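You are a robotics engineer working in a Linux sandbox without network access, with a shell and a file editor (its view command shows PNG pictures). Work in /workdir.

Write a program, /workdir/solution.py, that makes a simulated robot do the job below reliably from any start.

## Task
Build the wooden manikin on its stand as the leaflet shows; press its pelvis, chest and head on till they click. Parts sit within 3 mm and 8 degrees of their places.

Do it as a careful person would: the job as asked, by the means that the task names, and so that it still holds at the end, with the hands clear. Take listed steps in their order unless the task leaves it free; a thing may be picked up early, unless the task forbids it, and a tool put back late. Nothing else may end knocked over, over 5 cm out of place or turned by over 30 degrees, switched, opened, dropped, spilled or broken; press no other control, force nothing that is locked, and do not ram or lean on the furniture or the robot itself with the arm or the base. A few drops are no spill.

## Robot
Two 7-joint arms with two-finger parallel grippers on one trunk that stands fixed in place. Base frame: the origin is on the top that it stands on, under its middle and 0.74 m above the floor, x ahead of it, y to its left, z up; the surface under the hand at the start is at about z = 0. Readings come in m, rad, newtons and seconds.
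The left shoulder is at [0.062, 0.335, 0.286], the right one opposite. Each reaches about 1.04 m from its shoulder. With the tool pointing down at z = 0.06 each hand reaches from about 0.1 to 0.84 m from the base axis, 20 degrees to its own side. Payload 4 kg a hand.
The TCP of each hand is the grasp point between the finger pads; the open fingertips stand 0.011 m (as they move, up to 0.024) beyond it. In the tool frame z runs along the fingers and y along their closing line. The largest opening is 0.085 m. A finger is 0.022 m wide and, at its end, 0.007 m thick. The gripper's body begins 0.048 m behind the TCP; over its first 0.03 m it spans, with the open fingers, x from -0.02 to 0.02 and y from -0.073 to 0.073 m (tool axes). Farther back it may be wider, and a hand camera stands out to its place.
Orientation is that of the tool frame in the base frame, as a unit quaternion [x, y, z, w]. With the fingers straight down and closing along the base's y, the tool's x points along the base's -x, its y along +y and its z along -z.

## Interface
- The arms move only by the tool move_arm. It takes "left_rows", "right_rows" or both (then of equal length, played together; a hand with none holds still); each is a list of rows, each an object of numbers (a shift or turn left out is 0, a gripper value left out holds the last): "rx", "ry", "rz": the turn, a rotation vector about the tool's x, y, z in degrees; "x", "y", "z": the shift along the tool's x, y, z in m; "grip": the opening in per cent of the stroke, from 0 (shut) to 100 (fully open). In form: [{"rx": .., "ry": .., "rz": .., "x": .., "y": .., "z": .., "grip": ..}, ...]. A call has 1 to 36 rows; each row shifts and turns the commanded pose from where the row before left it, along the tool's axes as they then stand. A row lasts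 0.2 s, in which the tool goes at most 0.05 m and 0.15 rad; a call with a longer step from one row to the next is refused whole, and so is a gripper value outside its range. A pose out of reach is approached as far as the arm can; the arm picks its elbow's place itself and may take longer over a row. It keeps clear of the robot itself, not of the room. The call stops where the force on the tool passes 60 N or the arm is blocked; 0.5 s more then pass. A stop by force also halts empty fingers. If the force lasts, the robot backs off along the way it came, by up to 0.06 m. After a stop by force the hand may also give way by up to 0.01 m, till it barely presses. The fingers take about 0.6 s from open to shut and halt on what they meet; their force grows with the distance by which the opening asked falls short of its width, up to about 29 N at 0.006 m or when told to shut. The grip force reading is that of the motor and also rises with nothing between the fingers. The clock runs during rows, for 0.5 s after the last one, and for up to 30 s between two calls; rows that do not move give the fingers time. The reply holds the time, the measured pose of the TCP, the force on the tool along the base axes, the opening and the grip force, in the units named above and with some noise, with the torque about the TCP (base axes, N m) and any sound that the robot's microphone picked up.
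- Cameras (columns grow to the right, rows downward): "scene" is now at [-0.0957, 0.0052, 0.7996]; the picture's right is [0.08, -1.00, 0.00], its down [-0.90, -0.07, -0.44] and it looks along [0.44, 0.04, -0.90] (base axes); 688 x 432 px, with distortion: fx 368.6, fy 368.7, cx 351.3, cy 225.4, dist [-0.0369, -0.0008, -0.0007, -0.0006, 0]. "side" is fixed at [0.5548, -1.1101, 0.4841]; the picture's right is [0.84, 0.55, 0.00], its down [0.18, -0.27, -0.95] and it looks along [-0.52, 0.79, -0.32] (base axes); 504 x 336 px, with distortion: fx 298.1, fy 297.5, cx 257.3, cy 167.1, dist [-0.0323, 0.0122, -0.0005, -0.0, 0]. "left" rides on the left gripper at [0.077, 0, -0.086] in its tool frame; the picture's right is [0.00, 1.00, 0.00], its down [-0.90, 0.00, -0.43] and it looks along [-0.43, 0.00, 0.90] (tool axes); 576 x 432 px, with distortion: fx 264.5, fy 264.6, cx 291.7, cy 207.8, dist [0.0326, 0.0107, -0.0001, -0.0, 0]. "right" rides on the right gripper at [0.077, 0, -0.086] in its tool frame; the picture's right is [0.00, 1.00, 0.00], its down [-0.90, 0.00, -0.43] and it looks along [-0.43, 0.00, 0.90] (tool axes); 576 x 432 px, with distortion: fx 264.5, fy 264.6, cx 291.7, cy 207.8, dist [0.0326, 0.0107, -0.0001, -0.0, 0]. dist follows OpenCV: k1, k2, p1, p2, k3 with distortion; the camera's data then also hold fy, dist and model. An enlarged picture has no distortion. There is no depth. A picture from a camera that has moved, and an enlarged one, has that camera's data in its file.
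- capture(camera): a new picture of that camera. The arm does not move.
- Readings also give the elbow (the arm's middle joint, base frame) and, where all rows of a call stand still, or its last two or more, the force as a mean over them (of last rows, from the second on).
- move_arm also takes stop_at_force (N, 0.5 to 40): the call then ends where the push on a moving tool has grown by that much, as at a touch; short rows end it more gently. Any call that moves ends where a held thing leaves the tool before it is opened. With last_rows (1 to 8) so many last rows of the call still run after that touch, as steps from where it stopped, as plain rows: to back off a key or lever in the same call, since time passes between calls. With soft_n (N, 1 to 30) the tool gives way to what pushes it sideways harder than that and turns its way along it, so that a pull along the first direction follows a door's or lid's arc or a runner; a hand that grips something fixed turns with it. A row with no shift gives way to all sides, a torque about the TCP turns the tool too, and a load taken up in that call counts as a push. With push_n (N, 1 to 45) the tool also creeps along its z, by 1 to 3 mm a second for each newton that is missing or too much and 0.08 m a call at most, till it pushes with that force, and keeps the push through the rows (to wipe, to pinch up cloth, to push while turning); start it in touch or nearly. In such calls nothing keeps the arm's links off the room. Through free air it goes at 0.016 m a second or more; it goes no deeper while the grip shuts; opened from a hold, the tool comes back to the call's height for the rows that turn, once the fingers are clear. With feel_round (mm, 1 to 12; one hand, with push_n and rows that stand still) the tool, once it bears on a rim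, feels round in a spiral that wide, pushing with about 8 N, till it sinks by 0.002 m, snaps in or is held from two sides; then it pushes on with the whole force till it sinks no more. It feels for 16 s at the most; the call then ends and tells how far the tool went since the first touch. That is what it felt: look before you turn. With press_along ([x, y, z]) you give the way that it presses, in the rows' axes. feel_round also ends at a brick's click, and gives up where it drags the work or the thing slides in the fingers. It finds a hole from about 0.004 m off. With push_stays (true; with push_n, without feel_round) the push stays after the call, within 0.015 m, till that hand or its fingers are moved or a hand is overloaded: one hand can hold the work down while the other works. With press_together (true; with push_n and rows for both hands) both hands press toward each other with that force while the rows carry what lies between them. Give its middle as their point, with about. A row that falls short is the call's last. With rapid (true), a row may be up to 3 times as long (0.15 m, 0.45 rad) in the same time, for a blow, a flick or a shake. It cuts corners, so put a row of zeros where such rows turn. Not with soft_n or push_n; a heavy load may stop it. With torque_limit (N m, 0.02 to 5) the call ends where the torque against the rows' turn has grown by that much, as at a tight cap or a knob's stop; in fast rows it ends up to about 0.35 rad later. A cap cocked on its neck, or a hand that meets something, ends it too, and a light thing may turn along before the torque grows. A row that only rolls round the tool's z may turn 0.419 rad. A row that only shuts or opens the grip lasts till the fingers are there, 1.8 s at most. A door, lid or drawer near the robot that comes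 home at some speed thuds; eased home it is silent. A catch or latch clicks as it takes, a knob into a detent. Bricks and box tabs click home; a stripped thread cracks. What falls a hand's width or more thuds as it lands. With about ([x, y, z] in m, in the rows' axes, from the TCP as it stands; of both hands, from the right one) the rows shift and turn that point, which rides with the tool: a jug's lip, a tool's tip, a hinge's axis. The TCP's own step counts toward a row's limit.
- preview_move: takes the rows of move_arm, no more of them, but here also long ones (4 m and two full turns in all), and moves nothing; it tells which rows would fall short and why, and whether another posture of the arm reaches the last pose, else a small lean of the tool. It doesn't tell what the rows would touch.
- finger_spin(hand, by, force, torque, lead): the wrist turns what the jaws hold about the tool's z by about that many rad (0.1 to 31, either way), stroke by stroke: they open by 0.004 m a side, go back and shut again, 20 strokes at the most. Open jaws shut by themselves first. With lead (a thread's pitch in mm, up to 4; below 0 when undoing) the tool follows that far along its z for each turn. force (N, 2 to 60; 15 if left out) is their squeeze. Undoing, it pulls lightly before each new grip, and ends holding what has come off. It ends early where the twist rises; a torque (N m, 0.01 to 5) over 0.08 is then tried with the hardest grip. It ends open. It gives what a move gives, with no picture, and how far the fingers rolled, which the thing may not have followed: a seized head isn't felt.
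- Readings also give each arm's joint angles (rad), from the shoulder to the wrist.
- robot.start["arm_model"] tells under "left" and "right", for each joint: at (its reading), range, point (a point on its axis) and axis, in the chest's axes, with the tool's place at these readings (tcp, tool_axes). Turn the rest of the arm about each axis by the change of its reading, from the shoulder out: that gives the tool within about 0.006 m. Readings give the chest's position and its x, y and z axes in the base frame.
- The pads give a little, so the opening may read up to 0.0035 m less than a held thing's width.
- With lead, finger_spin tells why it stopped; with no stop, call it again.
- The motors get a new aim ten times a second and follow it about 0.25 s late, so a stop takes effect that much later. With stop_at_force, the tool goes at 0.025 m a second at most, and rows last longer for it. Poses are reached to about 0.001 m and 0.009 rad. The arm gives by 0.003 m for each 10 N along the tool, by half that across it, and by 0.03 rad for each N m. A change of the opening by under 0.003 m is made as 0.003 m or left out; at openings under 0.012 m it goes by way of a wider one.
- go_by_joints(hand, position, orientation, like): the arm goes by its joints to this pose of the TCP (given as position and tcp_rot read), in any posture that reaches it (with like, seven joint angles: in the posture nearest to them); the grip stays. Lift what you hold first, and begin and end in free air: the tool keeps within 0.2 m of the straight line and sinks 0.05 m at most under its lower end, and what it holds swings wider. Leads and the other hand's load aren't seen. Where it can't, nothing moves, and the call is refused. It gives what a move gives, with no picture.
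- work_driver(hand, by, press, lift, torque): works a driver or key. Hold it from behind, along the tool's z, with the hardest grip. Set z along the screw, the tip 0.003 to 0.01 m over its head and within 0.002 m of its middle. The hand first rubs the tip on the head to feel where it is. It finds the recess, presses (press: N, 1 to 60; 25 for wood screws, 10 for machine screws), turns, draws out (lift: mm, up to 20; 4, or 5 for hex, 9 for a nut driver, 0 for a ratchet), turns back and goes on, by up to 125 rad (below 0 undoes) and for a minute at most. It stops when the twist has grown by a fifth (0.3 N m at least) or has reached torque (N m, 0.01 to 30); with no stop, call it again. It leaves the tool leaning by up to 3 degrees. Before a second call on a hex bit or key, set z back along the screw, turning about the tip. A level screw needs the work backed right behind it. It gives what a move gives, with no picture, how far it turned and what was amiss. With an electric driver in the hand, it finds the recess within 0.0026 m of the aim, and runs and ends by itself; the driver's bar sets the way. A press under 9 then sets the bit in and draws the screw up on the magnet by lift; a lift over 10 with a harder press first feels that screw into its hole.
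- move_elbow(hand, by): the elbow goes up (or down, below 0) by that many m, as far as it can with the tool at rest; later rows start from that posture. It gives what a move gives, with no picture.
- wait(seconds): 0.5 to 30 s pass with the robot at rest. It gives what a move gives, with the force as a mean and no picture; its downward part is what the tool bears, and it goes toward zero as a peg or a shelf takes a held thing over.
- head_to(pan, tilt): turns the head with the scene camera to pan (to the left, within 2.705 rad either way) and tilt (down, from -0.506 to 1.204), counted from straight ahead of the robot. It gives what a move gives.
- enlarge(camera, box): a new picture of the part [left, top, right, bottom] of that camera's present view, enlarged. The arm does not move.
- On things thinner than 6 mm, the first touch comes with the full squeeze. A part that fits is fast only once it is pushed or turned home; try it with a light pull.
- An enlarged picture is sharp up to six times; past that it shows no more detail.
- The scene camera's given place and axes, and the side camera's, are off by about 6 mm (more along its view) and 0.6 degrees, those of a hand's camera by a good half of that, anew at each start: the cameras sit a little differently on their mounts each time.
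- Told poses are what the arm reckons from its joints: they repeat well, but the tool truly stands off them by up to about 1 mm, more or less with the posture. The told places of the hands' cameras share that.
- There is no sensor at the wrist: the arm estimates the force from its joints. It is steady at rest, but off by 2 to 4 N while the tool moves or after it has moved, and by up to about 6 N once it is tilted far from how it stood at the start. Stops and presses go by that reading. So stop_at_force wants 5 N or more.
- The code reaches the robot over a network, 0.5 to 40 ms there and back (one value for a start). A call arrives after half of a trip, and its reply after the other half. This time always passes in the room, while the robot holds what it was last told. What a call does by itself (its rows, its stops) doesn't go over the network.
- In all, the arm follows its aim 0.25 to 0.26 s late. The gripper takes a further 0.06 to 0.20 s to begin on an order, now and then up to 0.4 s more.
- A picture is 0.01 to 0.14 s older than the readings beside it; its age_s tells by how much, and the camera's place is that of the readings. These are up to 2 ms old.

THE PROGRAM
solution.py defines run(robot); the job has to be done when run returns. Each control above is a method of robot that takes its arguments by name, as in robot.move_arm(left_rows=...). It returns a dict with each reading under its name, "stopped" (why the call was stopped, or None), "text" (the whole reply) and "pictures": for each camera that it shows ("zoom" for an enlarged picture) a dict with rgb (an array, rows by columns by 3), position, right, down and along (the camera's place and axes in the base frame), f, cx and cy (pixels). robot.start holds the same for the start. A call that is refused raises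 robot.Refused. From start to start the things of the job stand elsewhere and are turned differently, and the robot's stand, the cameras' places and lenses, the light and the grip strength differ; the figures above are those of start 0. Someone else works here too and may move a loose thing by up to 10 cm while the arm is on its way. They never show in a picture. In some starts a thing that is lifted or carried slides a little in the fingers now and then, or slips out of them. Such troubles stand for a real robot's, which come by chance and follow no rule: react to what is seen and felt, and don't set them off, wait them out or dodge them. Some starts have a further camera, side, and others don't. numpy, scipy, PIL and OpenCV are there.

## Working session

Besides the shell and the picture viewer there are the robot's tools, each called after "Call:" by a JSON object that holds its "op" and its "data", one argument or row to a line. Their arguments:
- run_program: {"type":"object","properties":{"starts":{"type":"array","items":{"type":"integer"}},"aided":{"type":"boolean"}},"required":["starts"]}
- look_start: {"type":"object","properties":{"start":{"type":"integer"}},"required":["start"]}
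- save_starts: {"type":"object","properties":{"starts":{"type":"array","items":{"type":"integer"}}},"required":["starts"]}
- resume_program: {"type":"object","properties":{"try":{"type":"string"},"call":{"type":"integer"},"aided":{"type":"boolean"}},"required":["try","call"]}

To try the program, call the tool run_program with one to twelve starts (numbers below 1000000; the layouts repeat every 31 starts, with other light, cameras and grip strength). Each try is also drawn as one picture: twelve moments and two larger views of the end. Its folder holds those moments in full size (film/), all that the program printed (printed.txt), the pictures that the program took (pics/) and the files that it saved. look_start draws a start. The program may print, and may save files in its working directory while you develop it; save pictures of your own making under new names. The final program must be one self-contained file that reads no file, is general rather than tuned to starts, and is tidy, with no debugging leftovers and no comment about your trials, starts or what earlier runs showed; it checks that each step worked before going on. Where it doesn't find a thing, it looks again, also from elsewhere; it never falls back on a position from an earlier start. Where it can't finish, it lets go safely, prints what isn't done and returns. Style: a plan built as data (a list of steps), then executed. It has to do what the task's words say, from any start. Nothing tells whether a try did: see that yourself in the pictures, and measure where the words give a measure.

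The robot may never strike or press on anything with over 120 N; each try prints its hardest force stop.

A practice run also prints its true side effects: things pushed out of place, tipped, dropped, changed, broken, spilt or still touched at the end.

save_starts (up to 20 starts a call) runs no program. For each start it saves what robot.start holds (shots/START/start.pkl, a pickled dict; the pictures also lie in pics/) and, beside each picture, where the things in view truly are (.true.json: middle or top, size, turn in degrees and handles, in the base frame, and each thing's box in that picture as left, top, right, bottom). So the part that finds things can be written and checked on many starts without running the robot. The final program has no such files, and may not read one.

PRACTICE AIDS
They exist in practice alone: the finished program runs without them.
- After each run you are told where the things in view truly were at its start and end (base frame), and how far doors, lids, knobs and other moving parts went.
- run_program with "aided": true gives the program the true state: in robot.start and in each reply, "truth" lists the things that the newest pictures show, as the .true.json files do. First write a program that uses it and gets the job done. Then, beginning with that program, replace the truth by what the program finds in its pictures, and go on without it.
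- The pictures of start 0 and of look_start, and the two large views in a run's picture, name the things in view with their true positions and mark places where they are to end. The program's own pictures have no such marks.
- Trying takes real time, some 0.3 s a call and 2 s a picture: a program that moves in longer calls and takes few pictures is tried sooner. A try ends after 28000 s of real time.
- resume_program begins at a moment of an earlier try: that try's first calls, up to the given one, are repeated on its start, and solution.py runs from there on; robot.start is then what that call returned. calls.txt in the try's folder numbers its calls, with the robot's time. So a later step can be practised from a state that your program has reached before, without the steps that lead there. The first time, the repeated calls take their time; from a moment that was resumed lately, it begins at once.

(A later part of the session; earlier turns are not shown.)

```bash
cd /workdir; cat dev/c_vision.py dev/f_room.py
```

```text
from b_shapes import *


# ---------------------------------------------------------------- measuring in pictures

@dataclass(eq=False)
class Body:
    """A thing of some kind at a pose."""
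    kind: Kind
    pose: np.ndarray

    @property
    def middle(self):
        return place(self.pose, self.kind.middle)

    @property
    def skin(self):
        return apply(self.pose, self.kind.skin)


def told_pose(picture):
    axes = np.c_[picture["right"], picture["down"], picture["along"]]
    return frame(Rotation.from_matrix(axes).as_matrix(), picture["position"])


def sample(image, pixels):
    pixels = np.asarray(pixels, np.float32)
    return cv2.remap(image, pixels[..., 0], pixels[..., 1], cv2.INTER_LINEAR, borderMode=cv2.BORDER_REPLICATE)


def hidden(eye, points, balls, margin=0.0015):
    """Which points lie behind one of the spheres, as seen from the eye."""
    to, radii = balls[:, :3] - eye, balls[:, 3] + margin
    outside = norm(to) > radii + 0.01
    to, radii = to[outside], radii[outside]
    along = unit(points - eye) @ to.T
    crossed = np.sum(to ** 2, 1) - along ** 2 < radii ** 2
    return (crossed & (along > 0) & (along - radii < norm(points - eye)[:, None])).any(1)


class View:
    """An undistorted picture, where it was taken from, and the spheres that may have stood in its way."""

    def __init__(self, picture, pose, tint, screens):
        self.rgb, self.focal, self.centre = picture["rgb"], picture["f"], np.array([picture["cx"], picture["cy"]])
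        self.pose, self.tint, self.screens = pose, tint, screens
        self.size = np.array(self.rgb.shape[1::-1])

    @property
    def channels(self):
        return cv2.split(cv2.GaussianBlur(self.rgb.astype(np.float32), (0, 0), 0.8))

    @cached_property
    def light(self):
        return np.log(sum(self.channels) / 3 + 8)

    @property
    def hues(self):
        """Red against blue and red against green, counted from the table's colour."""
        red, green, blue = (np.log(channel + 8) for channel in self.channels)
        return red - blue - np.float32(self.tint[0]), red - green - np.float32(self.tint[1])

    @cached_property
    def wood(self):
        glare = np.clip((self.channels[0] - 225) / 25, 0, 1)
        return np.clip((self.hues[0] * (1 + glare) - 0.12) / 0.32, 0, 1)

    @cached_property
    def warmth(self):
        red, _, blue = self.channels
        return red - blue * np.float32(np.exp(self.tint[0] + 0.05))

    @cached_property
    def open(self):
        """1 where the robot does not block the view of the table."""
        pixels = np.stack(np.meshgrid(*(np.linspace(0, n - 1, n // 6) for n in self.size)), -1)
        rays = np.c_[(pixels.reshape(-1, 2) - self.centre) / self.focal, np.ones(pixels.size // 2)] @ self.pose[:3, :3].T
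        eye = self.pose[:3, 3]
        blocked = hidden(eye, eye + rays * (eye[2] / np.maximum(-rays[:, 2:], 0.05)), self.screens, 0.003)
        blocked = cv2.resize(blocked.reshape(pixels.shape[:2]).astype(np.float32), tuple(self.size))
        return (blocked < 0.05).astype(np.float32)

    def within(self, pose):
        """The same view in the axes of a pose."""
        view, back = copy(self), inverse(pose)
        view.pose, view.screens = back @ self.pose, np.c_[apply(back, self.screens[:, :3]), self.screens[:, 3]]
        return view

    def project(self, points):
        local = apply(inverse(self.pose), points)
        return local[..., :2] / np.maximum(local[..., 2:], 0.01) * self.focal + self.centre

    def shows(self, points, border=5):
        pixels = self.project(points)
        return ((pixels > border) & (pixels < self.size - 1 - border)).all(-1)

    def pixel_size(self, point):
        return abs(place(inverse(self.pose), point)[2]) / self.focal

    def flatten(self, image, grid, height):
        """The image as it lies on a level plane; 0 outside the picture."""
        camera = np.array([[self.focal, 0, self.centre[0]], [0, self.focal, self.centre[1]], [0, 0, 1]])
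        plane = np.array([[0, grid.step, grid.low[0]], [grid.step, 0, grid.low[1]], [0, 0, height], [0, 0, 1]])
        return cv2.warpPerspective(image, camera @ inverse(self.pose)[:3] @ plane, grid.shape[::-1],
                                   flags=cv2.INTER_LINEAR | cv2.WARP_INVERSE_MAP)

    def silhouette(self, bodies):
        mask = np.zeros(self.rgb.shape[:2], np.uint8)
        for body in bodies:
            if self.shows(body.middle[None], -body.kind.radius / self.pixel_size(body.middle))[0]:
                for piece in body.kind.pieces:
                    hull = cv2.convexHull(self.project(apply(body.pose, piece)).astype(np.float32))
                    cv2.fillConvexPoly(mask, np.round(hull * 16).astype(np.int32), 1, shift=4)
        return mask


class Grid:
    """A level raster: rows run along x, columns along y."""

    def __init__(self, low, high, step):
        self.low, self.step = np.array(low[:2]), step
        self.shape = tuple(int(n) + 1 for n in (np.array(high[:2]) - self.low) / step)

    def point(self, cells):
        return self.low + np.asarray(cells) * self.step


def outline(view, body, covered):
    """Points of a part's outline and their outward normals in the picture, where no wood lies beside them."""
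    points, normals = [], []
    spacing = max(2.5, 0.0008 / view.pixel_size(body.middle))
    for piece in body.kind.pieces:
        corners = apply(body.pose, piece)
        pixels = view.project(corners)
        ring = cv2.convexHull(pixels.astype(np.float32), returnPoints=False)[:, 0]
        ring = np.r_[ring, ring[0]]
        sides = np.diff(pixels[ring], axis=0)
        run = np.r_[0, np.cumsum(norm(sides))]
        at = np.arange(spacing / 2, min(run[-1], 4000), spacing)
        side = np.searchsorted(run, at) - 1
        share = ((at - run[side]) / (run[side + 1] - run[side]))[:, None]
        points.append(corners[ring[side]] * (1 - share) + corners[ring[side + 1]] * share)
        normals.append(unit(sides[side])[:, ::-1] * (1, -1))
    points, normals = np.concatenate(points), np.concatenate(normals)
    if not len(points):
        return points, normals
    beside = view.project(points)[:, None] + normals[:, None] * np.array([2.5, 5])[:, None]
    free = sample(covered | view.silhouette([body]), beside).max(1) == 0
    return points[free], normals[free]


def wood_edges(view, pixels, normals, reach):
    """How far along each normal the wood ends, and whether it does so within reach."""
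    steps = np.arange(-reach - 5, reach + 6)
    probes = pixels[:, None] + steps[:, None] * normals[:, None]
    wood, warmth = sample(view.wood, probes), sample(view.warmth, probes)
    drop, slope = wood[:, 3:-7] - wood[:, 7:-3], warmth[:, :-2] - warmth[:, 2:]
    each = np.arange(len(pixels))
    rough = np.argmax(drop - 0.25 * np.abs(steps[5:-5]) / reach, 1)
    near = rough[:, None] + np.arange(1, 8)
    best = near[each, np.argmax(slope[each[:, None], near], 1)]
    before, peak, after = (slope[each, best + i] for i in (-1, 0, 1))
    fine = np.clip(0.5 * (before - after) / np.minimum(before - 2 * peak + after, -1e-6), -1, 1)
    return steps[best + 1] + fine, (drop[each, rough] > 0.4) & (peak > 3)


def veiled(view, pixels, normals):
    """Where an edge could not show: the wood goes on behind it, or it lies in deep shade."""
    probes = pixels[:, None] + np.array([-4, 4, 7])[:, None] * normals[:, None]
    wood, light = sample(view.wood, probes), sample(view.light, probes)
    return (wood[:, 0] > 0.4) & (wood[:, 1:].max(1) > 0.4) | (light[:, 0] < np.log(48))


def mark_outline(view, stand, covered):
    """Points and normals of the two white soles drawn on the stand, where no part lies on them."""
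    points = apply(stand.pose, SOLE_MARKS)
    pixels = view.project(points)
    normals = unit(np.roll(pixels, -1, 1) - np.roll(pixels, 1, 1))[..., ::-1] * (1, -1)
    free = sample(cv2.dilate(covered, np.ones((7, 7), np.uint8)), pixels) == 0
    return points[free], normals[free]


def white_lines(view, pixels, normals, reach):
    """How far along each normal a thin bright line lies, and whether there is one within reach."""
    flank = 8
    steps = np.arange(-2 * reach - flank, 2 * reach + flank + 1) / 2
    light = sample(view.light, pixels[:, None] + steps[:, None] * normals[:, None])
    ridge = light[:, flank:-flank] - np.maximum(light[:, :-2 * flank], light[:, 2 * flank:])
    each, best, height = np.arange(len(pixels)), ridge.argmax(1) + flank, ridge.max(1)
    around = best[:, None] + np.arange(-flank, flank + 1)
    weight = np.maximum(light[each[:, None], around] - (light[each, best] - 0.6 * height)[:, None], 1e-9)
    return np.sum(weight * steps[around], 1) / weight.sum(1), height > 0.15


def spread(shift_mm, turn_deg):
    return np.r_[np.broadcast_to(shift_mm, 3) * MM, np.broadcast_to(turn_deg, 3) * DEG]


@dataclass
class Fit:
    bodies: list
    views: list
    counts: np.ndarray          # outline points in sight, for each view and body
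    hits: np.ndarray            # those of them that lie on an edge in the picture
    misses: np.ndarray          # those that don't, though an edge would show there
    covariance: np.ndarray

    def support(self, index=0):
        """The share of a body's outline that the pictures bear out."""
        return self.hits[:, index].sum() / max(self.counts[:, index].sum(), 1)

    def accord(self, index=0):
        """The same, as far as the pictures can tell; it tends to a half where they tell little."""
        return (self.hits[:, index].sum() + 6) / (self.hits[:, index].sum() + self.misses[:, index].sum() + 12)

    def merit(self):
        return self.hits[:, 0].sum() - 1.5 * self.misses[:, 0].sum()

    def doubt(self, point):
        """How unsure it is where the first body's point lies beside the second body, the worst way along the level."""
        rate = np.hstack([sign * np.c_[np.eye(3), np.cross(point - body.pose[:3, 3], np.eye(3))] for sign, body in zip((1, -1), self.bodies)])[:2]
        return np.sqrt(np.linalg.eigvalsh(rate @ self.covariance[:12, :12] @ rate.T)[-1])


def fit(views, bodies, spreads, others=(), reach=0.004, rounds=7):
    """Moves the bodies, and each camera a little, till their outlines lie on the edges in the pictures."""
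    now, cameras = [copy(body) for body in bodies], [copy(view) for view in views]
    prior = 1 / np.concatenate(list(spreads) + [spread(0.7, 0.08)] * len(views)) ** 2
    covered = [view.silhouette(others) for view in views]
    counts, hits, misses = np.zeros((3, len(views), len(bodies)))
    for width in np.geomspace(reach, 0.0008, rounds - 1).tolist() + [0.0008]:
        moved = np.concatenate([offset(a.pose, b.pose) for a, b in zip(now + cameras, list(bodies) + list(views))])
        square, pull = np.diag(prior), -prior * moved
        for v, view in enumerate(cameras):
            for b, body in enumerate(now):
                trace, search = (mark_outline, white_lines) if body.kind is STAND else (outline, wood_edges)
                beside = [other for other in now if other is not body and other.kind is not STAND]
                points, normals = trace(view, body, covered[v] | view.silhouette(beside))
                seen = view.shows(points) & ~hidden(view.pose[:3, 3], points, view.screens)
                points, normals = points[seen], normals[seen]
                counts[v, b], hits[v, b], misses[v, b] = len(points), 0, 0
                if len(points) < 4:
                    continue
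                pixel = view.pixel_size(body.middle)
                span = int(np.clip(width / pixel, 2, 60))
                pixels = view.project(points)
                gaps, found = search(views[v], pixels, normals, span)
                met = found & (np.abs(gaps) < max(1.0, 0.0004 / pixel))
                hits[v, b], misses[v, b] = met.sum(), np.sum(~met & ~veiled(views[v], pixels, normals))
                scale = max(0.5, 0.00012 / pixel, span / 5)
                weights = found / (1 + (gaps / scale) ** 2) / (2 * scale) ** 2
                local = apply(inverse(view.pose), points)
                slope = np.c_[normals, -np.sum(normals * local[:, :2], 1) / local[:, 2]] * view.focal / local[:, 2:]
                slope = slope @ view.pose[:3, :3].T
                rate = np.c_[slope, np.cross(points - body.pose[:3, 3], slope),
                             -slope, -np.cross(points - view.pose[:3, 3], slope)]
                columns = np.r_[6 * b + np.arange(6), 6 * (len(bodies) + v) + np.arange(6)]
                square[np.ix_(columns, columns)] += rate.T @ (rate * weights[:, None])
                pull[columns] += rate.T @ (weights * gaps)
        for thing, step in zip(now + cameras, np.linalg.solve(square, pull).reshape(-1, 6)):
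            thing.pose = nudged(thing.pose, step)
    return Fit(now, cameras, counts, hits, misses, np.linalg.inv(square))


def match_marks(view, guess, turns):
    """The stand's pose from its white soles, looked for within 3 cm of a guess; None if they aren't there."""
    grid = Grid(guess[:3, 3] - 0.075, guess[:3, 3] + 0.075, 0.0005)
    ridges = cv2.morphologyEx(view.flatten(view.light, grid, STAND_HEIGHT), cv2.MORPH_TOPHAT, np.ones((7, 7), np.uint8))
    ridges = cv2.GaussianBlur(np.minimum(ridges, 0.5), (0, 0), 2)
    best = (0, None)
    for turn in turns:
        pose = frame(rot(EZ, turn) @ guess[:3, :3])
        pattern = np.zeros((181, 181), np.float32)
        cv2.polylines(pattern, np.round(apply(pose, SOLE_MARKS)[..., 1::-1] / grid.step + 90).astype(np.int32), True, 1, 2)
        scores = cv2.matchTemplate(ridges, cv2.GaussianBlur(pattern, (0, 0), 2), cv2.TM_CCOEFF_NORMED)
        if scores.max() > best[0]:
            pose[:3, 3] = *grid.point(np.array(np.unravel_index(scores.argmax(), scores.shape)) + 90), STAND_HEIGHT
            best = (scores.max(), pose)
    if best[0] < 0.4:
        return None
    between = shift(SOLE_MARKS.mean((0, 1)))
    twins = best[1], best[1] @ between @ frame(rot(EZ, np.pi)) @ inverse(between)
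    nearer = min(twins, key=lambda twin: norm(twin[:3, 3] - guess[:3, 3]) if len(turns) > 1 else 0)
    result = fit([view], [Body(STAND, nearer)], [spread(8, 2)], reach=0.003)
    return result.bodies[0].pose if result.support() > 0.6 and result.hits.sum() > 60 else None


def dark_discs(view, grid):
    """The likeliest places of the stand: dark discs of its size with a brighter ring round them."""
    light = view.flatten(view.light, grid, STAND_HEIGHT)
    known = view.flatten(view.open, grid, STAND_HEIGHT) > 0.99
    span = np.arange(-18, 19) * grid.step
    radius = np.hypot(*np.meshgrid(span, span))

    def mean(image, patch):
        return cv2.filter2D(image.astype(np.float32), -1, (patch / patch.sum()).astype(np.float32))

    disc, ring = radius < STAND_RADIUS - 0.004, (radius > STAND_RADIUS + 0.004) & (radius < STAND_RADIUS + 0.016)
    contrast = (mean(light, ring) - mean(light, disc)) * (mean(known, disc | ring) > 0.97)
    peaks = np.argwhere((contrast == ndimage.maximum_filter(contrast, 15)) & (contrast > 0.2))
    return grid.point(peaks[np.argsort(-contrast[tuple(peaks.T)])[:4]])
from e_arm import *


# ---------------------------------------------------------------- the room

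def box_between(low, high):
    return shift((np.array(low) + high) / 2), (np.array(high) - low) / 2


def viewpoints(arm, eyes, target, rolls, aside=0.0):
    """Tool poses that put the camera at the eyes, with the target in the part of the picture that the fingers leave free."""
    along = unit(target - eyes)
    right = unit(np.cross(along, EZ) - 0.001 * EY)
    axes = np.stack([right, np.cross(along, right), along], -1) @ rot(EZ, rolls) @ rot(EX, -17 * DEG) @ rot(EY, aside)
    return frame(axes, eyes) @ inverse(arm.mount)


def direction(azimuth, elevation):
    return np.stack(np.broadcast_arrays(np.cos(azimuth) * np.cos(elevation), np.sin(azimuth) * np.cos(elevation), np.sin(elevation)), -1)


TABLE = box_between((-1, -2, -0.5), (2, 2, 0))
MAST_FOOT = box_between((-0.1, -0.047, 0), (0.072, 0.047, 0.11))
MAST = np.r_[np.c_[np.linspace((-0.01, 0, 0.1), (-0.12, 0, 0.8), 24), np.full(24, 0.036)], [(-0.12, 0, 0.82, 0.13)]]


class Room:
    """The robot, what it knows of its surroundings, and how it looks at them."""

    def __init__(self, robot):
        self.link, self.rng = Link(robot), np.random.default_rng(0)
        self.arms = [Arm(self.link, hand, self.rng) for hand in HANDS]
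        self.stand = None
        self.loose, self.built = [], []     # the parts that lie about, and those that sit in their places
        self.clutter = np.zeros((0, 3))     # points of other things on the table
        self.boards = []
        self.missed = []                    # tool poses at which a grasp has failed
        self.furniture = [box_between((0.68, -2, 0), (2, 2, 2)), box_between((0.4, -2, 0), (1, 2, 0.28))]
        self.unseen = [box_between((-0.05, -2, 0), (1, 2, 0.18))]

    def other(self, arm):
        return self.arms[arm is self.arms[0]]

    def ground(self):
        return Obstacles([TABLE] + self.boards, points=self.disc())

    def floor(self, points):
        """The height of the table, a board or the stand's disc under or just beside each point."""
        height = STAND_HEIGHT * (norm((points - self.stand.pose[:3, 3])[..., :2]) < STAND_RADIUS + 0.002)
        for pose, half in self.boards:
            height = np.maximum(height, BOARD_HEIGHT * (np.abs(apply(inverse(pose), points))[..., :2] < half[:2] + 0.002).all(-1))
        return height

    def things(self, arm, without=(), extra=(), parked=False):
        """Everything but the ground that an arm must keep off, with the other arm as it stands or parked."""
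        bodies = [body for body in self.loose + self.built + list(extra) if body not in without]
        if self.other(arm).load is not None and not parked:
            bodies.append(self.other(arm).carried)
        points = [self.clutter] + [body.skin for body in bodies]
        if self.stand is not None:
            points.append(self.stand.skin[self.stand.skin[:, 2] > STAND_HEIGHT + 0.001])
        balls = np.concatenate([MAST, arm.column, self.other(arm).balls(HOME if parked else None)])
        return Obstacles([MAST_FOOT] + self.furniture + self.unseen, balls, np.concatenate(points))

    def disc(self):
        return self.stand.skin[self.stand.skin[:, 2] < STAND_HEIGHT + 0.001]

    def airspace(self, arm, parked=False):
        """The bounds for long moves, which also keep out of the layer in which a part may have come to stand unseen."""
        return self.things(arm, parked=parked).plus([box_between((-0.05, -2, -1), (2, 2, 0.075))])

    def look(self, arm, points=None, box=None):
        """An enlarged view of the points from where the hand is, or None if they are out of sight."""
        box = arm.camera.box_round(arm.pose @ arm.mount, points) if box is None else box
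        if box is None:
            return None
        picture = arm.camera.enlarge(box)
        screens = np.concatenate([MAST] + [each.balls(fine=True) for each in self.arms])
        return View(picture, arm.pose @ arm.mount, arm.camera.tint, screens)

    def peer(self, arm, eye, target, scatter=0.04, rolls=(0, np.pi), aside=0.0):
        """Brings the hand's camera near the eye, looking at the target; tells whether that could be done."""
        moves = self.rng.normal(0, 1, (150, 3)) * np.linspace(0, 2 * scatter, 150)[:, None]
        turns = self.rng.normal(0, 1, 150) * np.linspace(0, 0.5, 150)
        tools = viewpoints(arm, eye + moves, target, self.rng.choice(rolls, 150) + turns, aside)
        return arm.visit(tools, norm(moves) / scatter + 2 * np.abs(turns), self.airspace(arm))

    def watch(self, arm, points, taken, keep_off=np.zeros((0, 4))):
        """A view of the points from the side, across the directions that are taken already; None if there is none to be had."""
        target, count = points.mean(0), 2500
        nearest = 0.13 + 1.1 * norm(points - target).max()
        azimuth, elevation, distance = self.rng.uniform((-np.pi, 8 * DEG, nearest), (np.pi, 50 * DEG, nearest + 0.22), (count, 3)).T
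        eyes = target + distance[:, None] * direction(azimuth, elevation)
        tools = viewpoints(arm, eyes, target, self.rng.uniform(-np.pi, np.pi, count), self.rng.uniform(-25, 25, count) * DEG)
        costs = 8 * distance + 2 * np.abs(elevation - 22 * DEG)
        for view in taken:
            alike = np.cos(azimuth - np.arctan2(*(view.pose[:2, 3] - target[:2])[::-1])) ** 2
            costs += 3 * alike + 2 * alike ** 4
        obstacles = self.airspace(arm).plus(balls=keep_off)
        free = np.flatnonzero(arm.within_reach(tools))
        free = free[obstacles.gap_at(tools[free], HAND_BULK) > 0.02] if len(free) else free
        screens = np.concatenate([MAST, arm.column, self.other(arm).balls(fine=True)])
        few = points[::1 + len(points) // 40]
        costs[free] += [6 * hidden(eyes[i], few, screens).mean() for i in free]
        return self.look(arm, points) if len(free) and arm.visit(tools[free], costs[free], obstacles) else None

    def park(self, arm):
        arm.travel(HOME, self.airspace(arm))

    def make_way(self, arm):
        """Parks the other arm, so that this one can withdraw."""
        try:
            self.park(self.other(arm))
        except NoWay:
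            if Obstacles([], self.other(arm).balls()).gap_at(np.array(arm.trail), HAND_BULK).min() < 0.005:
                raise

    # Getting ready.

    def raise_hands(self):
        for arm in self.arms:
            high = frame(arm.pose[:3, :3], np.maximum(arm.pose[:3, 3], (-1, -1, 0.36)))
            if norm(high[:3, 3] - arm.pose[:3, 3]) > 0.005:
                arm.slide(high, step=0.03)

    def find_stand(self):
        """Looks over the table from several places till the stand's white soles show."""
        grid = Grid((-0.05, -1, 0), (0.7, 1.1, 0), 0.004)
        for x, y in ((0.2, 0.25), (0.2, -0.1), (0.25, 0.6), (0.35, 0.1), (0.35, 0.45), (0.25, -0.45)):
            arm = self.arms[y < 0]
            self.park(self.other(arm))
            if not self.peer(arm, np.array([x, y, 0.55]), np.array([0.27, y, 0])):
                continue
            for spot in dark_discs(self.look(arm, box=np.r_[0, 0, arm.camera.size]), grid):
                guess = shift((*spot, STAND_HEIGHT))
                view = self.look(arm, apply(guess, STAND.pieces[0]))
                pose = view and match_marks(view, guess, np.arange(0, 180, 5) * DEG)
                if pose is not None:
                    self.stand = Body(STAND, frame(rot(EZ, np.arctan2(pose[1, 0], pose[0, 0])), (*pose[:2, 3], STAND_HEIGHT)))
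                    x, y = pose[:2, 3]
                    self.furniture = [box_between((x + 0.47, -2, 0), (2, 2, 2)), box_between((-1, y + 0.97, 0), (2, 2, 2)),
                                      box_between((-0.05, -2, 0), (1, y - 0.47, 0.16)),
                                      box_between((0.42, -2, 0), (1, y - 0.47, 0.28))]
                    self.unseen = [box_between((0, y - 0.5, 0), (1, y + 0.5, 0.09)),
                                   box_between((x + 0.21, y - 0.35, 0), (1, y + 0.35, 0.28))]
                    return
        raise Trouble("the stand is not to be seen")

    def calibrate(self, arm):
        """Finds how the hand's camera sits on its mount, from views of the stand's soles."""
        self.park(self.other(arm))
        target = place(self.stand.pose, SOLE_MARKS.mean((0, 1)))
        toward = np.arctan2(*(arm.chain.shoulder - target)[1::-1])
        far = norm((arm.chain.shoulder - target)[:2]) > 0.65
        sightings, tints = [], []
        for distance, azimuth, elevation, roll, aside in CALIBRATION:
            eye = target + distance * direction(toward + azimuth * DEG / (1 + far), (elevation - 12 * far) * DEG)
            if not self.peer(arm, eye, target, 0.03, [roll * DEG], aside * DEG):
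                continue
            view = self.look(arm, apply(self.stand.pose, STAND.pieces[0] * 1.15))
            pose = view and match_marks(view, self.stand.pose, [0])
            if pose is not None:
                sightings.append((arm.pose, inverse(view.pose) @ pose))
                ring = apply(pose, STAND.pieces[0][:40] * (1.2, 1.2, 1))
                tints.append([sample(hue, view.project(ring[view.shows(ring)])[None])[0] for hue in view.hues])
        if len(sightings) < 4:
            raise Trouble(f"the {arm.hand} camera does not see the stand well enough")
        arm.camera.tint = arm.camera.tint + np.median(np.concatenate(tints, 1), 1)
        tools, seen = np.array(sightings).swapaxes(0, 1)
        marks = SOLE_MARKS[:, ::12].reshape(-1, 3)
        wanted = apply(seen, marks)

        def misfit(x):
            stand = nudged(self.stand.pose, np.r_[x[6:9], 0, 0, x[9]])
            local = apply(inverse(tools @ nudged(arm.mount, x[:6])) @ stand, marks)
            across = local[..., :2] * wanted[..., 2:] / local[..., 2:] - wanted[..., :2]
            middle = across.mean(1, keepdims=True)
            return np.r_[middle.ravel() / 0.0005, (across - middle).ravel() / 0.0002, x[:6] / spread(5, 0.6), x[8] / 0.001]

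        x = least_squares(misfit, np.zeros(10), x_scale=0.001, loss="soft_l1").x
        arm.mount, self.stand.pose = nudged(arm.mount, x[:6]), nudged(self.stand.pose, np.r_[x[6:8], 0, 0, 0, x[9]])

    def overview(self, scatter):
        """Views of the whole table round the stand, from near and far."""
        views = []
        y = self.stand.pose[1, 3]
        for ahead, left in OVERVIEW + self.rng.normal(0, scatter, (len(OVERVIEW), 2)):
            arm = self.arms[bool(y + left < 0)]
            self.park(self.other(arm))
            if self.peer(arm, np.array([ahead, y + left, 0.49 + 2 * scatter]), np.array([0.25, y + 0.9 * left, 0])):
                views += [self.look(arm, box=box) for box in arm.camera.halves()]
        return views

    def survey(self, wanted):
        """Finds the parts that lie about, and what stands round them; while some are missing, it looks again from elsewhere."""
        y, views = self.stand.pose[1, 3], []
        for scatter, more in ((0, 0), (0.05, 0.12)):
            views += self.overview(scatter)
            grid = Grid((0.04 - more, y - 0.47 - more), (0.52 + more / 2, y + 0.42), 0.002)
            self.loose, wood = find_parts(views, grid, wanted, self.built)
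            if len(self.loose) == len(wanted):
                break
        self.boards, pegs = find_boards(views, grid, self.loose + self.built)
        self.clutter = np.concatenate([wood[(wood[:, 1] < y + 0.38) & (wood[:, 0] > 0.03)], pegs])
        leaflet = find_leaflet(views, self.stand)
        self.unseen = [self.unseen[-1] if leaflet is None else leaflet]


# Distance, azimuth from the arm's side, elevation, roll, and how far aside the picture shows the stand.
CALIBRATION = ((0.38, 0, 70, 0, 0), (0.25, -40, 60, 0, 25), (0.36, -50, 50, 60, -25), (0.25, 0, 45, 90, 0),
               (0.37, 0, 45, 0, 25), (0.25, 45, 55, -60, -25), (0.36, 50, 55, -90, 10), (0.27, 10, 75, -20, -10))
OVERVIEW = ((0.12, -0.34), (0.4, -0.34), (0.4, -0.12), (0.12, -0.12), (0.12, 0.12), (0.4, 0.12), (0.4, 0.34), (0.12, 0.34))
```

```bash
cd /workdir; cat dev/g_plan.py
```

```text
from f_room import *


# ---------------------------------------------------------------- choosing a grasp

PAD_WIDTH, PAD_LENGTH = 0.022, 0.037
FINGERTIPS = np.array([(x * PAD_WIDTH / 2, y, 0) for x in (-1, 1) for y in (-0.01, -0.001, 0.001, 0.01)])
SAFE_HEIGHT, LEAST_LIFT = 0.10, 0.03
HEADROOM = np.array([(0, 0, 0.2, 0.06)])        # where a hand is that takes a part


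def aloft(tool, balls, least=0.01):
    """The pose over this one from which long moves can start."""
    return raised(tool, max(SAFE_HEIGHT - np.min(apply(tool, balls[:, :3])[:, 2] - balls[:, 3]), least))


def way_in(tool, balls, back):
    """From the free air down, and then along the fingers to the pose."""
    stage = tool @ shift(-back * EZ)
    return [aloft(stage, balls), stage, tool]


def way_up(tool, balls):
    """With a part: straight up off its peg, and then back along the fingers and on to the free air."""
    return way_in(raised(tool, LEAST_LIFT), balls, 0.03)[::-1]


def swept(way):
    return np.concatenate([way[:1]] + [line_of(a, b, 0.008) for a, b in zip(way, way[1:])])


def symmetries(kind):
    count = kind.turns or 36
    return frame(rot(EZ, np.arange(count) * 2 * np.pi / count))


def shortfall(value, wish, scale):
    return (np.maximum(wish - value, 0) / scale) ** 2


def lean(tools):
    return angle_between(tools[..., :3, 2], -EZ)


def finger_axes(closing, down, rng):
    """Tool axes that close along these lines, with the fingers coming from above or aslant."""
    closing = closing * rng.choice((-1, 1), (len(closing), 1))
    along = rot(closing, rng.uniform(-75, 75, len(closing)) * DEG) @ unit(down - closing * (closing @ down)[:, None])[..., None]
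    return np.stack([np.cross(closing, along[..., 0]), closing, along[..., 0]], -1)


def skin_from(kind, tools):
    """The x, y and z of a part's skin in the axes of each tool."""
    points = thinned(kind.skin, 0.0035).astype(np.float32)
    return np.moveaxis((points - np.float32(tools[:, None, :3, 3])) @ np.float32(tools[:, :3, :3]), -1, 0)


def under_pads(x, z, more=0.0):
    """Which points lie between the pads, counted from the middle of the fingertips."""
    return (np.abs(x) < PAD_WIDTH / 2 + more) & (z < more) & (z > -PAD_LENGTH)


def needed_lift(room, tips, widths):
    """How far the fingertips must be raised to be clear of what lies under them."""
    corners = apply(tips, FINGERTIPS + np.sign(FINGERTIPS) * EY * widths[:, None, None] / 2)
    return np.maximum(np.max(room.floor(corners) - corners[..., 2], 1) + room.rng.uniform(0.001, 0.003, len(tips)), 0)


def grips_at(tips, widths):
    """The part's poses in the tool's axes, from those of the fingertips in the part's axes."""
    return inverse(tips @ shift(-finger_reach(np.minimum(widths, FULL_GAP))[:, None] * EZ))


def proper_grips(room, part, count):
    """Random pinches at a part's holds: its poses in the tool's axes, its widths, and their costs."""
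    kind, rng, down = part.kind, room.rng, -part.pose[2, :3]
    holds = [kind.holds[i] for i in rng.integers(len(kind.holds), size=count)]
    start, end = (np.array([getattr(hold, name) for hold in holds]) * MM for name in ("start", "end"))
    across = np.cross(EZ, down + 0.08 * rng.standard_t(2, (count, 3)))
    closing = unit([any_way if hold.closing is None else hold.closing for hold, any_way in zip(holds, across)])
    spots = frame(finger_axes(closing, down, rng), start + rng.random((count, 1)) * (end - start))
    x, y, z = skin_from(kind, spots)
    meant = 2 * np.max(np.abs(y) * (np.hypot(x, z) < 0.005), 1)
    reach = np.c_[rng.triangular(-0.008, 0, 0.008, count), np.zeros(count), rng.uniform(0.002, 0.014, count)]
    sinking = down @ spots[:, :3, :3] * (1, 0, 1)
    reach -= sinking * (needed_lift(room, part.pose @ spots @ shift(reach), meant) / np.maximum(norm(sinking) ** 2, 0.5))[:, None]
    aside, _, bite = reach.T
    width = 2 * np.max(np.abs(y) * under_pads(x - aside[:, None], z - bite[:, None]), 1).astype(float)
    edges = np.array([bite, PAD_WIDTH / 2 - np.abs(aside)])
    cost = np.array([hold.cost for hold in holds]) + shortfall(edges.min(0), 0.008, 0.004) + shortfall(edges.sum(0), 0.01, 0.0025)
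    good = (edges.min(0) > 0.001) & (width < meant + 0.0025) & (width < 0.076) & (np.abs(closing @ down) < 0.6)
    return grips_at(spots @ shift(reach), width)[good], width[good], cost[good]


def makeshift_grips(room, part, count):
    """The same for pinches anywhere, if the pads meet the part at two spots that face each other and are not steep."""
    kind, rng, down = part.kind, room.rng, -part.pose[2, :3]
    closing = unit(unit(np.cross(down, rng.normal(0, 1, (count, 3)))) + down * rng.normal(0, 0.25, (count, 1)))
    tips = frame(finger_axes(closing, down, rng), kind.skin[rng.integers(len(kind.skin), size=count)])
    tips, width = tips @ shift(rng.uniform((-0.008, 0, 0.002), (0.008, 0, 0.016), (count, 3))), None
    for _ in range(3):
        if width is not None:
            tips = shift(-down * needed_lift(room, part.pose @ tips, width)[:, None]) @ tips
        x, y, z = skin_from(kind, tips)
        heights = np.where(under_pads(x, z), [y, -y], np.float32(-0.1))
        sides = heights.max(2)
        tips, width = tips @ shift((sides[0] - sides[1])[:, None] / 2 * EY), np.maximum(sides.sum(0), 0).astype(float)
    touching = heights > sides[..., None] - 0.0007
    spots = np.stack([np.sum(touching * each, 2) / touching.sum(2) for each in (x, z)], -1)
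    askew = norm(spots[0] - spots[1]) / np.maximum(width, 0.001)
    steep = np.max(np.where(under_pads(x, z, 0.004), [y, -y], np.float32(-0.1)).max(2) - sides, 0) / 0.004
    edge = np.minimum(PAD_WIDTH / 2 - np.abs(spots[..., 0]), -spots[..., 1]).min(0)
    cost = 4 + (askew / 0.15) ** 2 + (steep / 0.12) ** 2 + shortfall(edge, 0.007, 0.002)
    good = (width > 0.005) & (width < 0.076) & (askew < 0.4) & (steep < 0.35) & (edge > 0.003)
    return grips_at(tips, width)[good], width[good], cost[good]


@dataclass
class Pinches:
    """Ways for one hand to take a part where it lies."""
    grips: np.ndarray           # the part's poses in the tool's axes
    widths: np.ndarray
    gaps: np.ndarray            # the openings with which the hand comes
    costs: np.ndarray


@dataclass
class Target:
    """Where a part is to go: its pose there, and from how high above it comes straight down."""
    pose: np.ndarray
    rise: float
    turns: np.ndarray           # those that leave it as good as it is
    drop: float = 0.0           # how far it falls when it is let go there


@dataclass
class Delivery:
    """How a held part gets to its target, and the hand away from it."""
    pose: np.ndarray            # the part's, turned as suits the hand
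    way: list                   # of the tool, to where the part hovers over its place
    posture: np.ndarray         # at the way's start
    gap: float                  # the opening that lets it go
    cost: float


@dataclass
class Grasp:
    arm: Arm
    part: Body
    grip: np.ndarray            # the part's pose in the tool's axes
    width: float
    gap: float                  # the opening with which the hand comes
    posture: np.ndarray         # at the start of its way in
    target: Target
    cost: float


class Planner:
    """Chooses how one arm takes a part and brings it to a target."""

    def __init__(self, room, arm, part, without=(), ease=0):
        self.room, self.arm, self.part, self.without = room, arm, part, [part, *without]
        self.ease = ease * 0.002            # how much of the usual margins may be used up,
        self.slack = 0.1 - 0.05 * ease      # in the room and in the joints
        self.ground = room.ground()
        self.before = room.things(arm, self.without, extra=[part], parked=True)
        self.carrying = room.things(arm, self.without, parked=True)
        self.target = self.after = self.poses = None

    def toward(self, target):
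        self.target, self.poses = target, target.pose @ target.turns
        self.after = self.room.things(self.arm, self.without, extra=[Body(self.part.kind, target.pose)], parked=True)
        return self

    def tightness(self, things, tools, balls):
        """The cost of passing so near to other things and to the ground; inf where it is too near."""
        free, height = things.gap_at(tools, balls, 0.007), self.ground.gap_at(tools, balls, 0.003)
        cost = shortfall(free, 0.007, 0.003) + shortfall(height, 0.003, 0.002)
        return np.where(np.minimum(free, height) > 0.001 - self.ease, cost, np.inf)

    def best_opening(self, things, tools, widths):
        """For each pose the opening that leaves the most room, and its cost."""
        gaps, costs = np.zeros(len(tools)), np.full(len(tools), np.inf)
        open_ones = np.arange(len(tools))
        for room in (0.0025, 0.0045, 0.007):
            if len(open_ones):
                cost = self.tightness(things, tools[open_ones], np.array([hand_balls(width + 2 * room) for width in widths[open_ones]]))
                better = cost < costs[open_ones]
                open_ones = open_ones[better]
                gaps[open_ones], costs[open_ones] = np.minimum(widths[open_ones] + 2 * room, FULL_GAP), cost[better]
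        return gaps, costs

    def best_release(self, tools, widths):
        """For each pose at the target the opening that lets the part go, and the cost of the hand's being there, shut or open."""
        gaps, costs = self.best_opening(self.after, tools, widths)
        if len(tools):
            costs = np.maximum(costs, self.tightness(self.carrying, tools, np.array([hand_balls(width) for width in widths])))
        return gaps, costs

    def rough_cost(self, tools, things):
        """How awkward the poses are for the arm; inf where they are out of reach or the hand's body has no room."""
        cost = np.full(len(tools), np.inf)
        maybe = np.flatnonzero((lean(tools) < 100 * DEG) & self.arm.within_reach(tools))
        if len(maybe):
            maybe = maybe[things.plus([TABLE]).gap_at(tools[maybe], HAND_BODY, 0.005) > 0.004 - self.ease]
        if len(maybe):
            cost[maybe] = self.arm.rough_postures(tools[maybe], READY, SWIVELS[::2], self.slack)[1].min(1)
        return cost + shortfall(-lean(tools), -45 * DEG, 40 * DEG)

    def falling(self, tools):
        """The cost of letting the part fall at the target; it is higher where the part would roll off the lower finger."""
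        return self.target.drop / 0.006 * (1 + (tools[:, 2, 1] / 0.2) ** 2)

    def delivery(self, grip, width, pose, gap):
        """The delivery with this grip and turn if its whole way is clear, else None."""
        hand, load = hand_balls(width), carried_balls(self.part.kind, grip)
        both, tool = np.concatenate([hand, load]), pose @ inverse(grip)
        way = way_in(raised(tool, self.target.rise), both, 0.06)
        out = way_in(tool, hand_balls(gap), 0.05)
        cost = max(self.tightness(self.carrying, swept(way + [tool]), hand).max(),
                   self.tightness(self.after, swept(out), hand_balls(gap)).max())
        if cost == np.inf or self.carrying.gap_at(swept(way), load).min() < 0.003 - self.ease:
            return None
        posture = self.arm.posture_for(np.array(way + out), self.carrying, 0.008 - 5 * self.ease, self.slack)
        if posture is None or self.carrying.gap_at(np.array([way[0], out[0]]), both).min() < 0.012 - 4 * self.ease:
            return None
        return Delivery(pose, way, posture, gap, cost)

    def deliver(self, grip, width):
        """The best delivery of a part that is in the hand already, or None."""
        tools = self.poses @ inverse(grip)
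        awkward = self.rough_cost(tools, self.after) + self.falling(tools)
        gaps, tight = self.best_release(tools, np.full(len(tools), width))
        best, limit = None, np.inf
        for i in np.argsort(awkward + tight):
            found = awkward[i] + tight[i] < limit and self.delivery(grip, width, self.poses[i], gaps[i])
            if found and awkward[i] + found.cost < limit:
                best, limit = found, awkward[i] + found.cost - 0.1
        return best

    def pinches(self, grips, widths, costs, limit):
        """Those of the grips for which the hand has room where the part lies."""
        picks = self.part.pose @ inverse(grips)
        costs = costs + self.rough_cost(picks, self.before)
        for missed in self.room.missed:
            change = np.abs(inverse(missed) @ picks)
            costs += 5 * ((norm(change[:, :3, 3]) < 0.02) & (change[:, 1, 1] > 0.9) & (change[:, 2, 2] > 0.9))
        gaps, maybe = np.zeros(len(grips)), costs < limit
        gaps[maybe], tight = self.best_opening(self.before, picks[maybe], widths[maybe])
        costs[maybe] += tight
        return Pinches(*(each[costs < limit] for each in (grips, widths, gaps, costs)))

    def pickup(self, grip, width, gap):
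        """The posture from which the hand gets to this grip and away with the part, or None."""
        tool, hand = self.part.pose @ inverse(grip), hand_balls(gap)
        both = np.concatenate([hand_balls(width), carried_balls(self.part.kind, grip)])
        way, lift = way_in(tool, hand, 0.045), way_up(tool, both)
        if (self.tightness(self.before, swept(way), hand).max() == np.inf
                or self.carrying.gap_at(swept([tool, lift[0]]), hand_balls(width)).min() < 0.001 - self.ease
                or self.carrying.gap_at(swept(lift), both).min() < 0.001 - self.ease
                or min(self.before.gap_at(way[0], hand), self.carrying.gap_at(lift[-1], both)) < 0.012 - 4 * self.ease):
            return None
        return self.arm.posture_for(np.array(way + lift), self.carrying, 0.004 - self.ease, self.slack)

    def grasp(self, pinches, limit):
        """The best of the pinches that allows a delivery and costs less than the limit, or None."""
        grips, widths = pinches.grips, pinches.widths
        which = np.repeat(np.flatnonzero(pinches.costs < limit), min(len(self.poses), 3))
        poses = self.poses[(np.arange(len(which)) * 13) % len(self.poses)]
        seats = poses @ inverse(grips[which])
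        costs = pinches.costs[which] + self.rough_cost(seats, self.after) + self.falling(seats)
        order, best = np.argsort(costs), None
        for batch in (order[first:first + 60] for first in range(0, len(order), 60)):
            batch = batch[costs[batch] < limit]
            releases, tight = self.best_release(seats[batch], widths[which[batch]])
            for j in np.argsort(costs[batch] + tight)[:8]:
                i, cost = which[batch[j]], costs[batch[j]]
                if cost + tight[j] < limit and pinches.costs[i] < limit:
                    posture = self.pickup(grips[i], widths[i], pinches.gaps[i])
                    if posture is None:
                        pinches.costs[i] = np.inf
                        continue
                    delivery = self.delivery(grips[i], widths[i], poses[batch[j]], releases[j])
                    if delivery and cost + delivery.cost < limit:
                        best = Grasp(self.arm, self.part, grips[i], widths[i], pinches.gaps[i], posture, self.target, cost + delivery.cost)
                        limit = best.cost - 0.2
        return best


def best_grasp(room, parts, target, limit, without=(), ease=0, counts=(600, 3000)):
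    """The best way for either arm to bring one of the parts to the target, or None."""
    planners, best = [Planner(room, arm, part, without, ease).toward(target) for part in parts for arm in room.arms], None
    for count in counts:
        for planner in planners:
            found = planner.grasp(planner.pinches(*proper_grips(room, planner.part, count), limit), limit)
            if found:
                best, limit = found, found.cost - 0.2
        if best is not None and best.cost < 2.5:
            break
    return best


def laid(room, kind, spot, turn):
    """The pose in which a part with this rotation has its middle over the spot and touches what is under it."""
    height = room.floor(np.array([(*spot[:2], 0)]))[0] - ((kind.corners - kind.middle) @ turn[2]).min()
    return frame(turn, np.r_[spot[:2], height] - turn @ kind.middle)


def settled(room, kind, pose):
    """The part as it comes to rest when it is let go in this pose: it tips till its weight is lowest."""
    turn, corners = pose[:3, :3], kind.corners - kind.skin.mean(0)
    for angle in np.geomspace(3 * DEG, DEG, 50):
        turns = np.concatenate([[turn], rot(direction(np.arange(0, 360, 15) * DEG, 0), angle) @ turn])
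        turn = turns[(turns[:, 2] @ corners.T).min(1).argmax()]
    return Body(kind, laid(room, kind, place(pose, kind.middle), turn))


def resting_places(room, part, downs):
    """Random poses in which the part would rest on a free, level spot, with one of these directions down.

    Where it is too low to topple, it may also be let go a little higher.
    """
    kind, things = part.kind, room.things(room.arms[0], without=[part], parked=True)
    centre = room.stand.pose[:2, 3]
    for _ in range(2000):
        spot = room.rng.uniform((0.15, centre[1] - 0.34), (0.44, centre[1] + 0.33))
        beyond = min([(np.abs(place(inverse(pose), (*spot, 0))[:2]) - half[:2]).max() for pose, half in room.boards], default=1)
        if abs(beyond) > kind.radius and norm(spot - centre) > 0.12:
            turn = rot(EZ, room.rng.uniform(0, 2 * np.pi)) @ turn_onto(downs[room.rng.integers(len(downs))], -EZ)
            pose = laid(room, kind, spot, turn)
            lift = room.rng.choice((0, 0.004, 0.008, 0.012)) * (np.ptp(kind.corners @ turn[2]) < kind.radius)
            if things.gap_at(pose, kind.balls) > 0.015:
                yield Target(raised(pose, lift), 0.008, symmetries(kind) if kind.turns or turn[2, 2] > 0.999 else np.eye(4)[None], lift)


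def best_detour(room, part, target, limit, without=(), ease=0):
    """A grasp that sets the part down somewhere else: where the target, if there is one, is in good reach."""
    grips = [np.concatenate(each) for each in zip(proper_grips(room, part, 4000), makeshift_grips(room, part, 6000))]
    planners, best = [Planner(room, arm, part, without, ease) for arm in room.arms], None
    stocks = [planner.pinches(*grips, limit) for planner in planners]
    for tries, rest in zip(range(150), resting_places(room, part, part.kind.lays + [-part.pose[2, :3]])):
        spare = limit - min(stock.costs.min(initial=np.inf) for stock in stocks)
        if spare < 0 or best is not None and tries > 4 * best.cost:
            break
        if target is None:
            onward = shortfall(planners[0].carrying.gap_at(shift(rest.pose[:3, 3]), HEADROOM, 0.12), 0.12, 0.035)
        else:
            second = best_grasp(room, [settled(room, part.kind, rest.pose)], target, min(spare, 4.5), [part, *without], counts=(500,))
            onward = np.inf if second is None else second.cost
        for planner, stock in zip(planners, stocks):
            first = onward < limit and planner.toward(rest).grasp(stock, limit - onward)
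            if first:
                first.cost += onward
                best, limit = first, first.cost - 0.2
    return best


def best_move(room, parts, target, limit, without=(), ease=0):
    """The best grasp that brings one of the parts to the target, at once or by way of another spot; or None."""
    best = best_grasp(room, parts, target, limit, without, ease)
    for part in parts:
        if best is None or best.cost > 7:
            best = best_detour(room, part, target, limit if best is None else best.cost - 2, without, ease) or best
    return best
```

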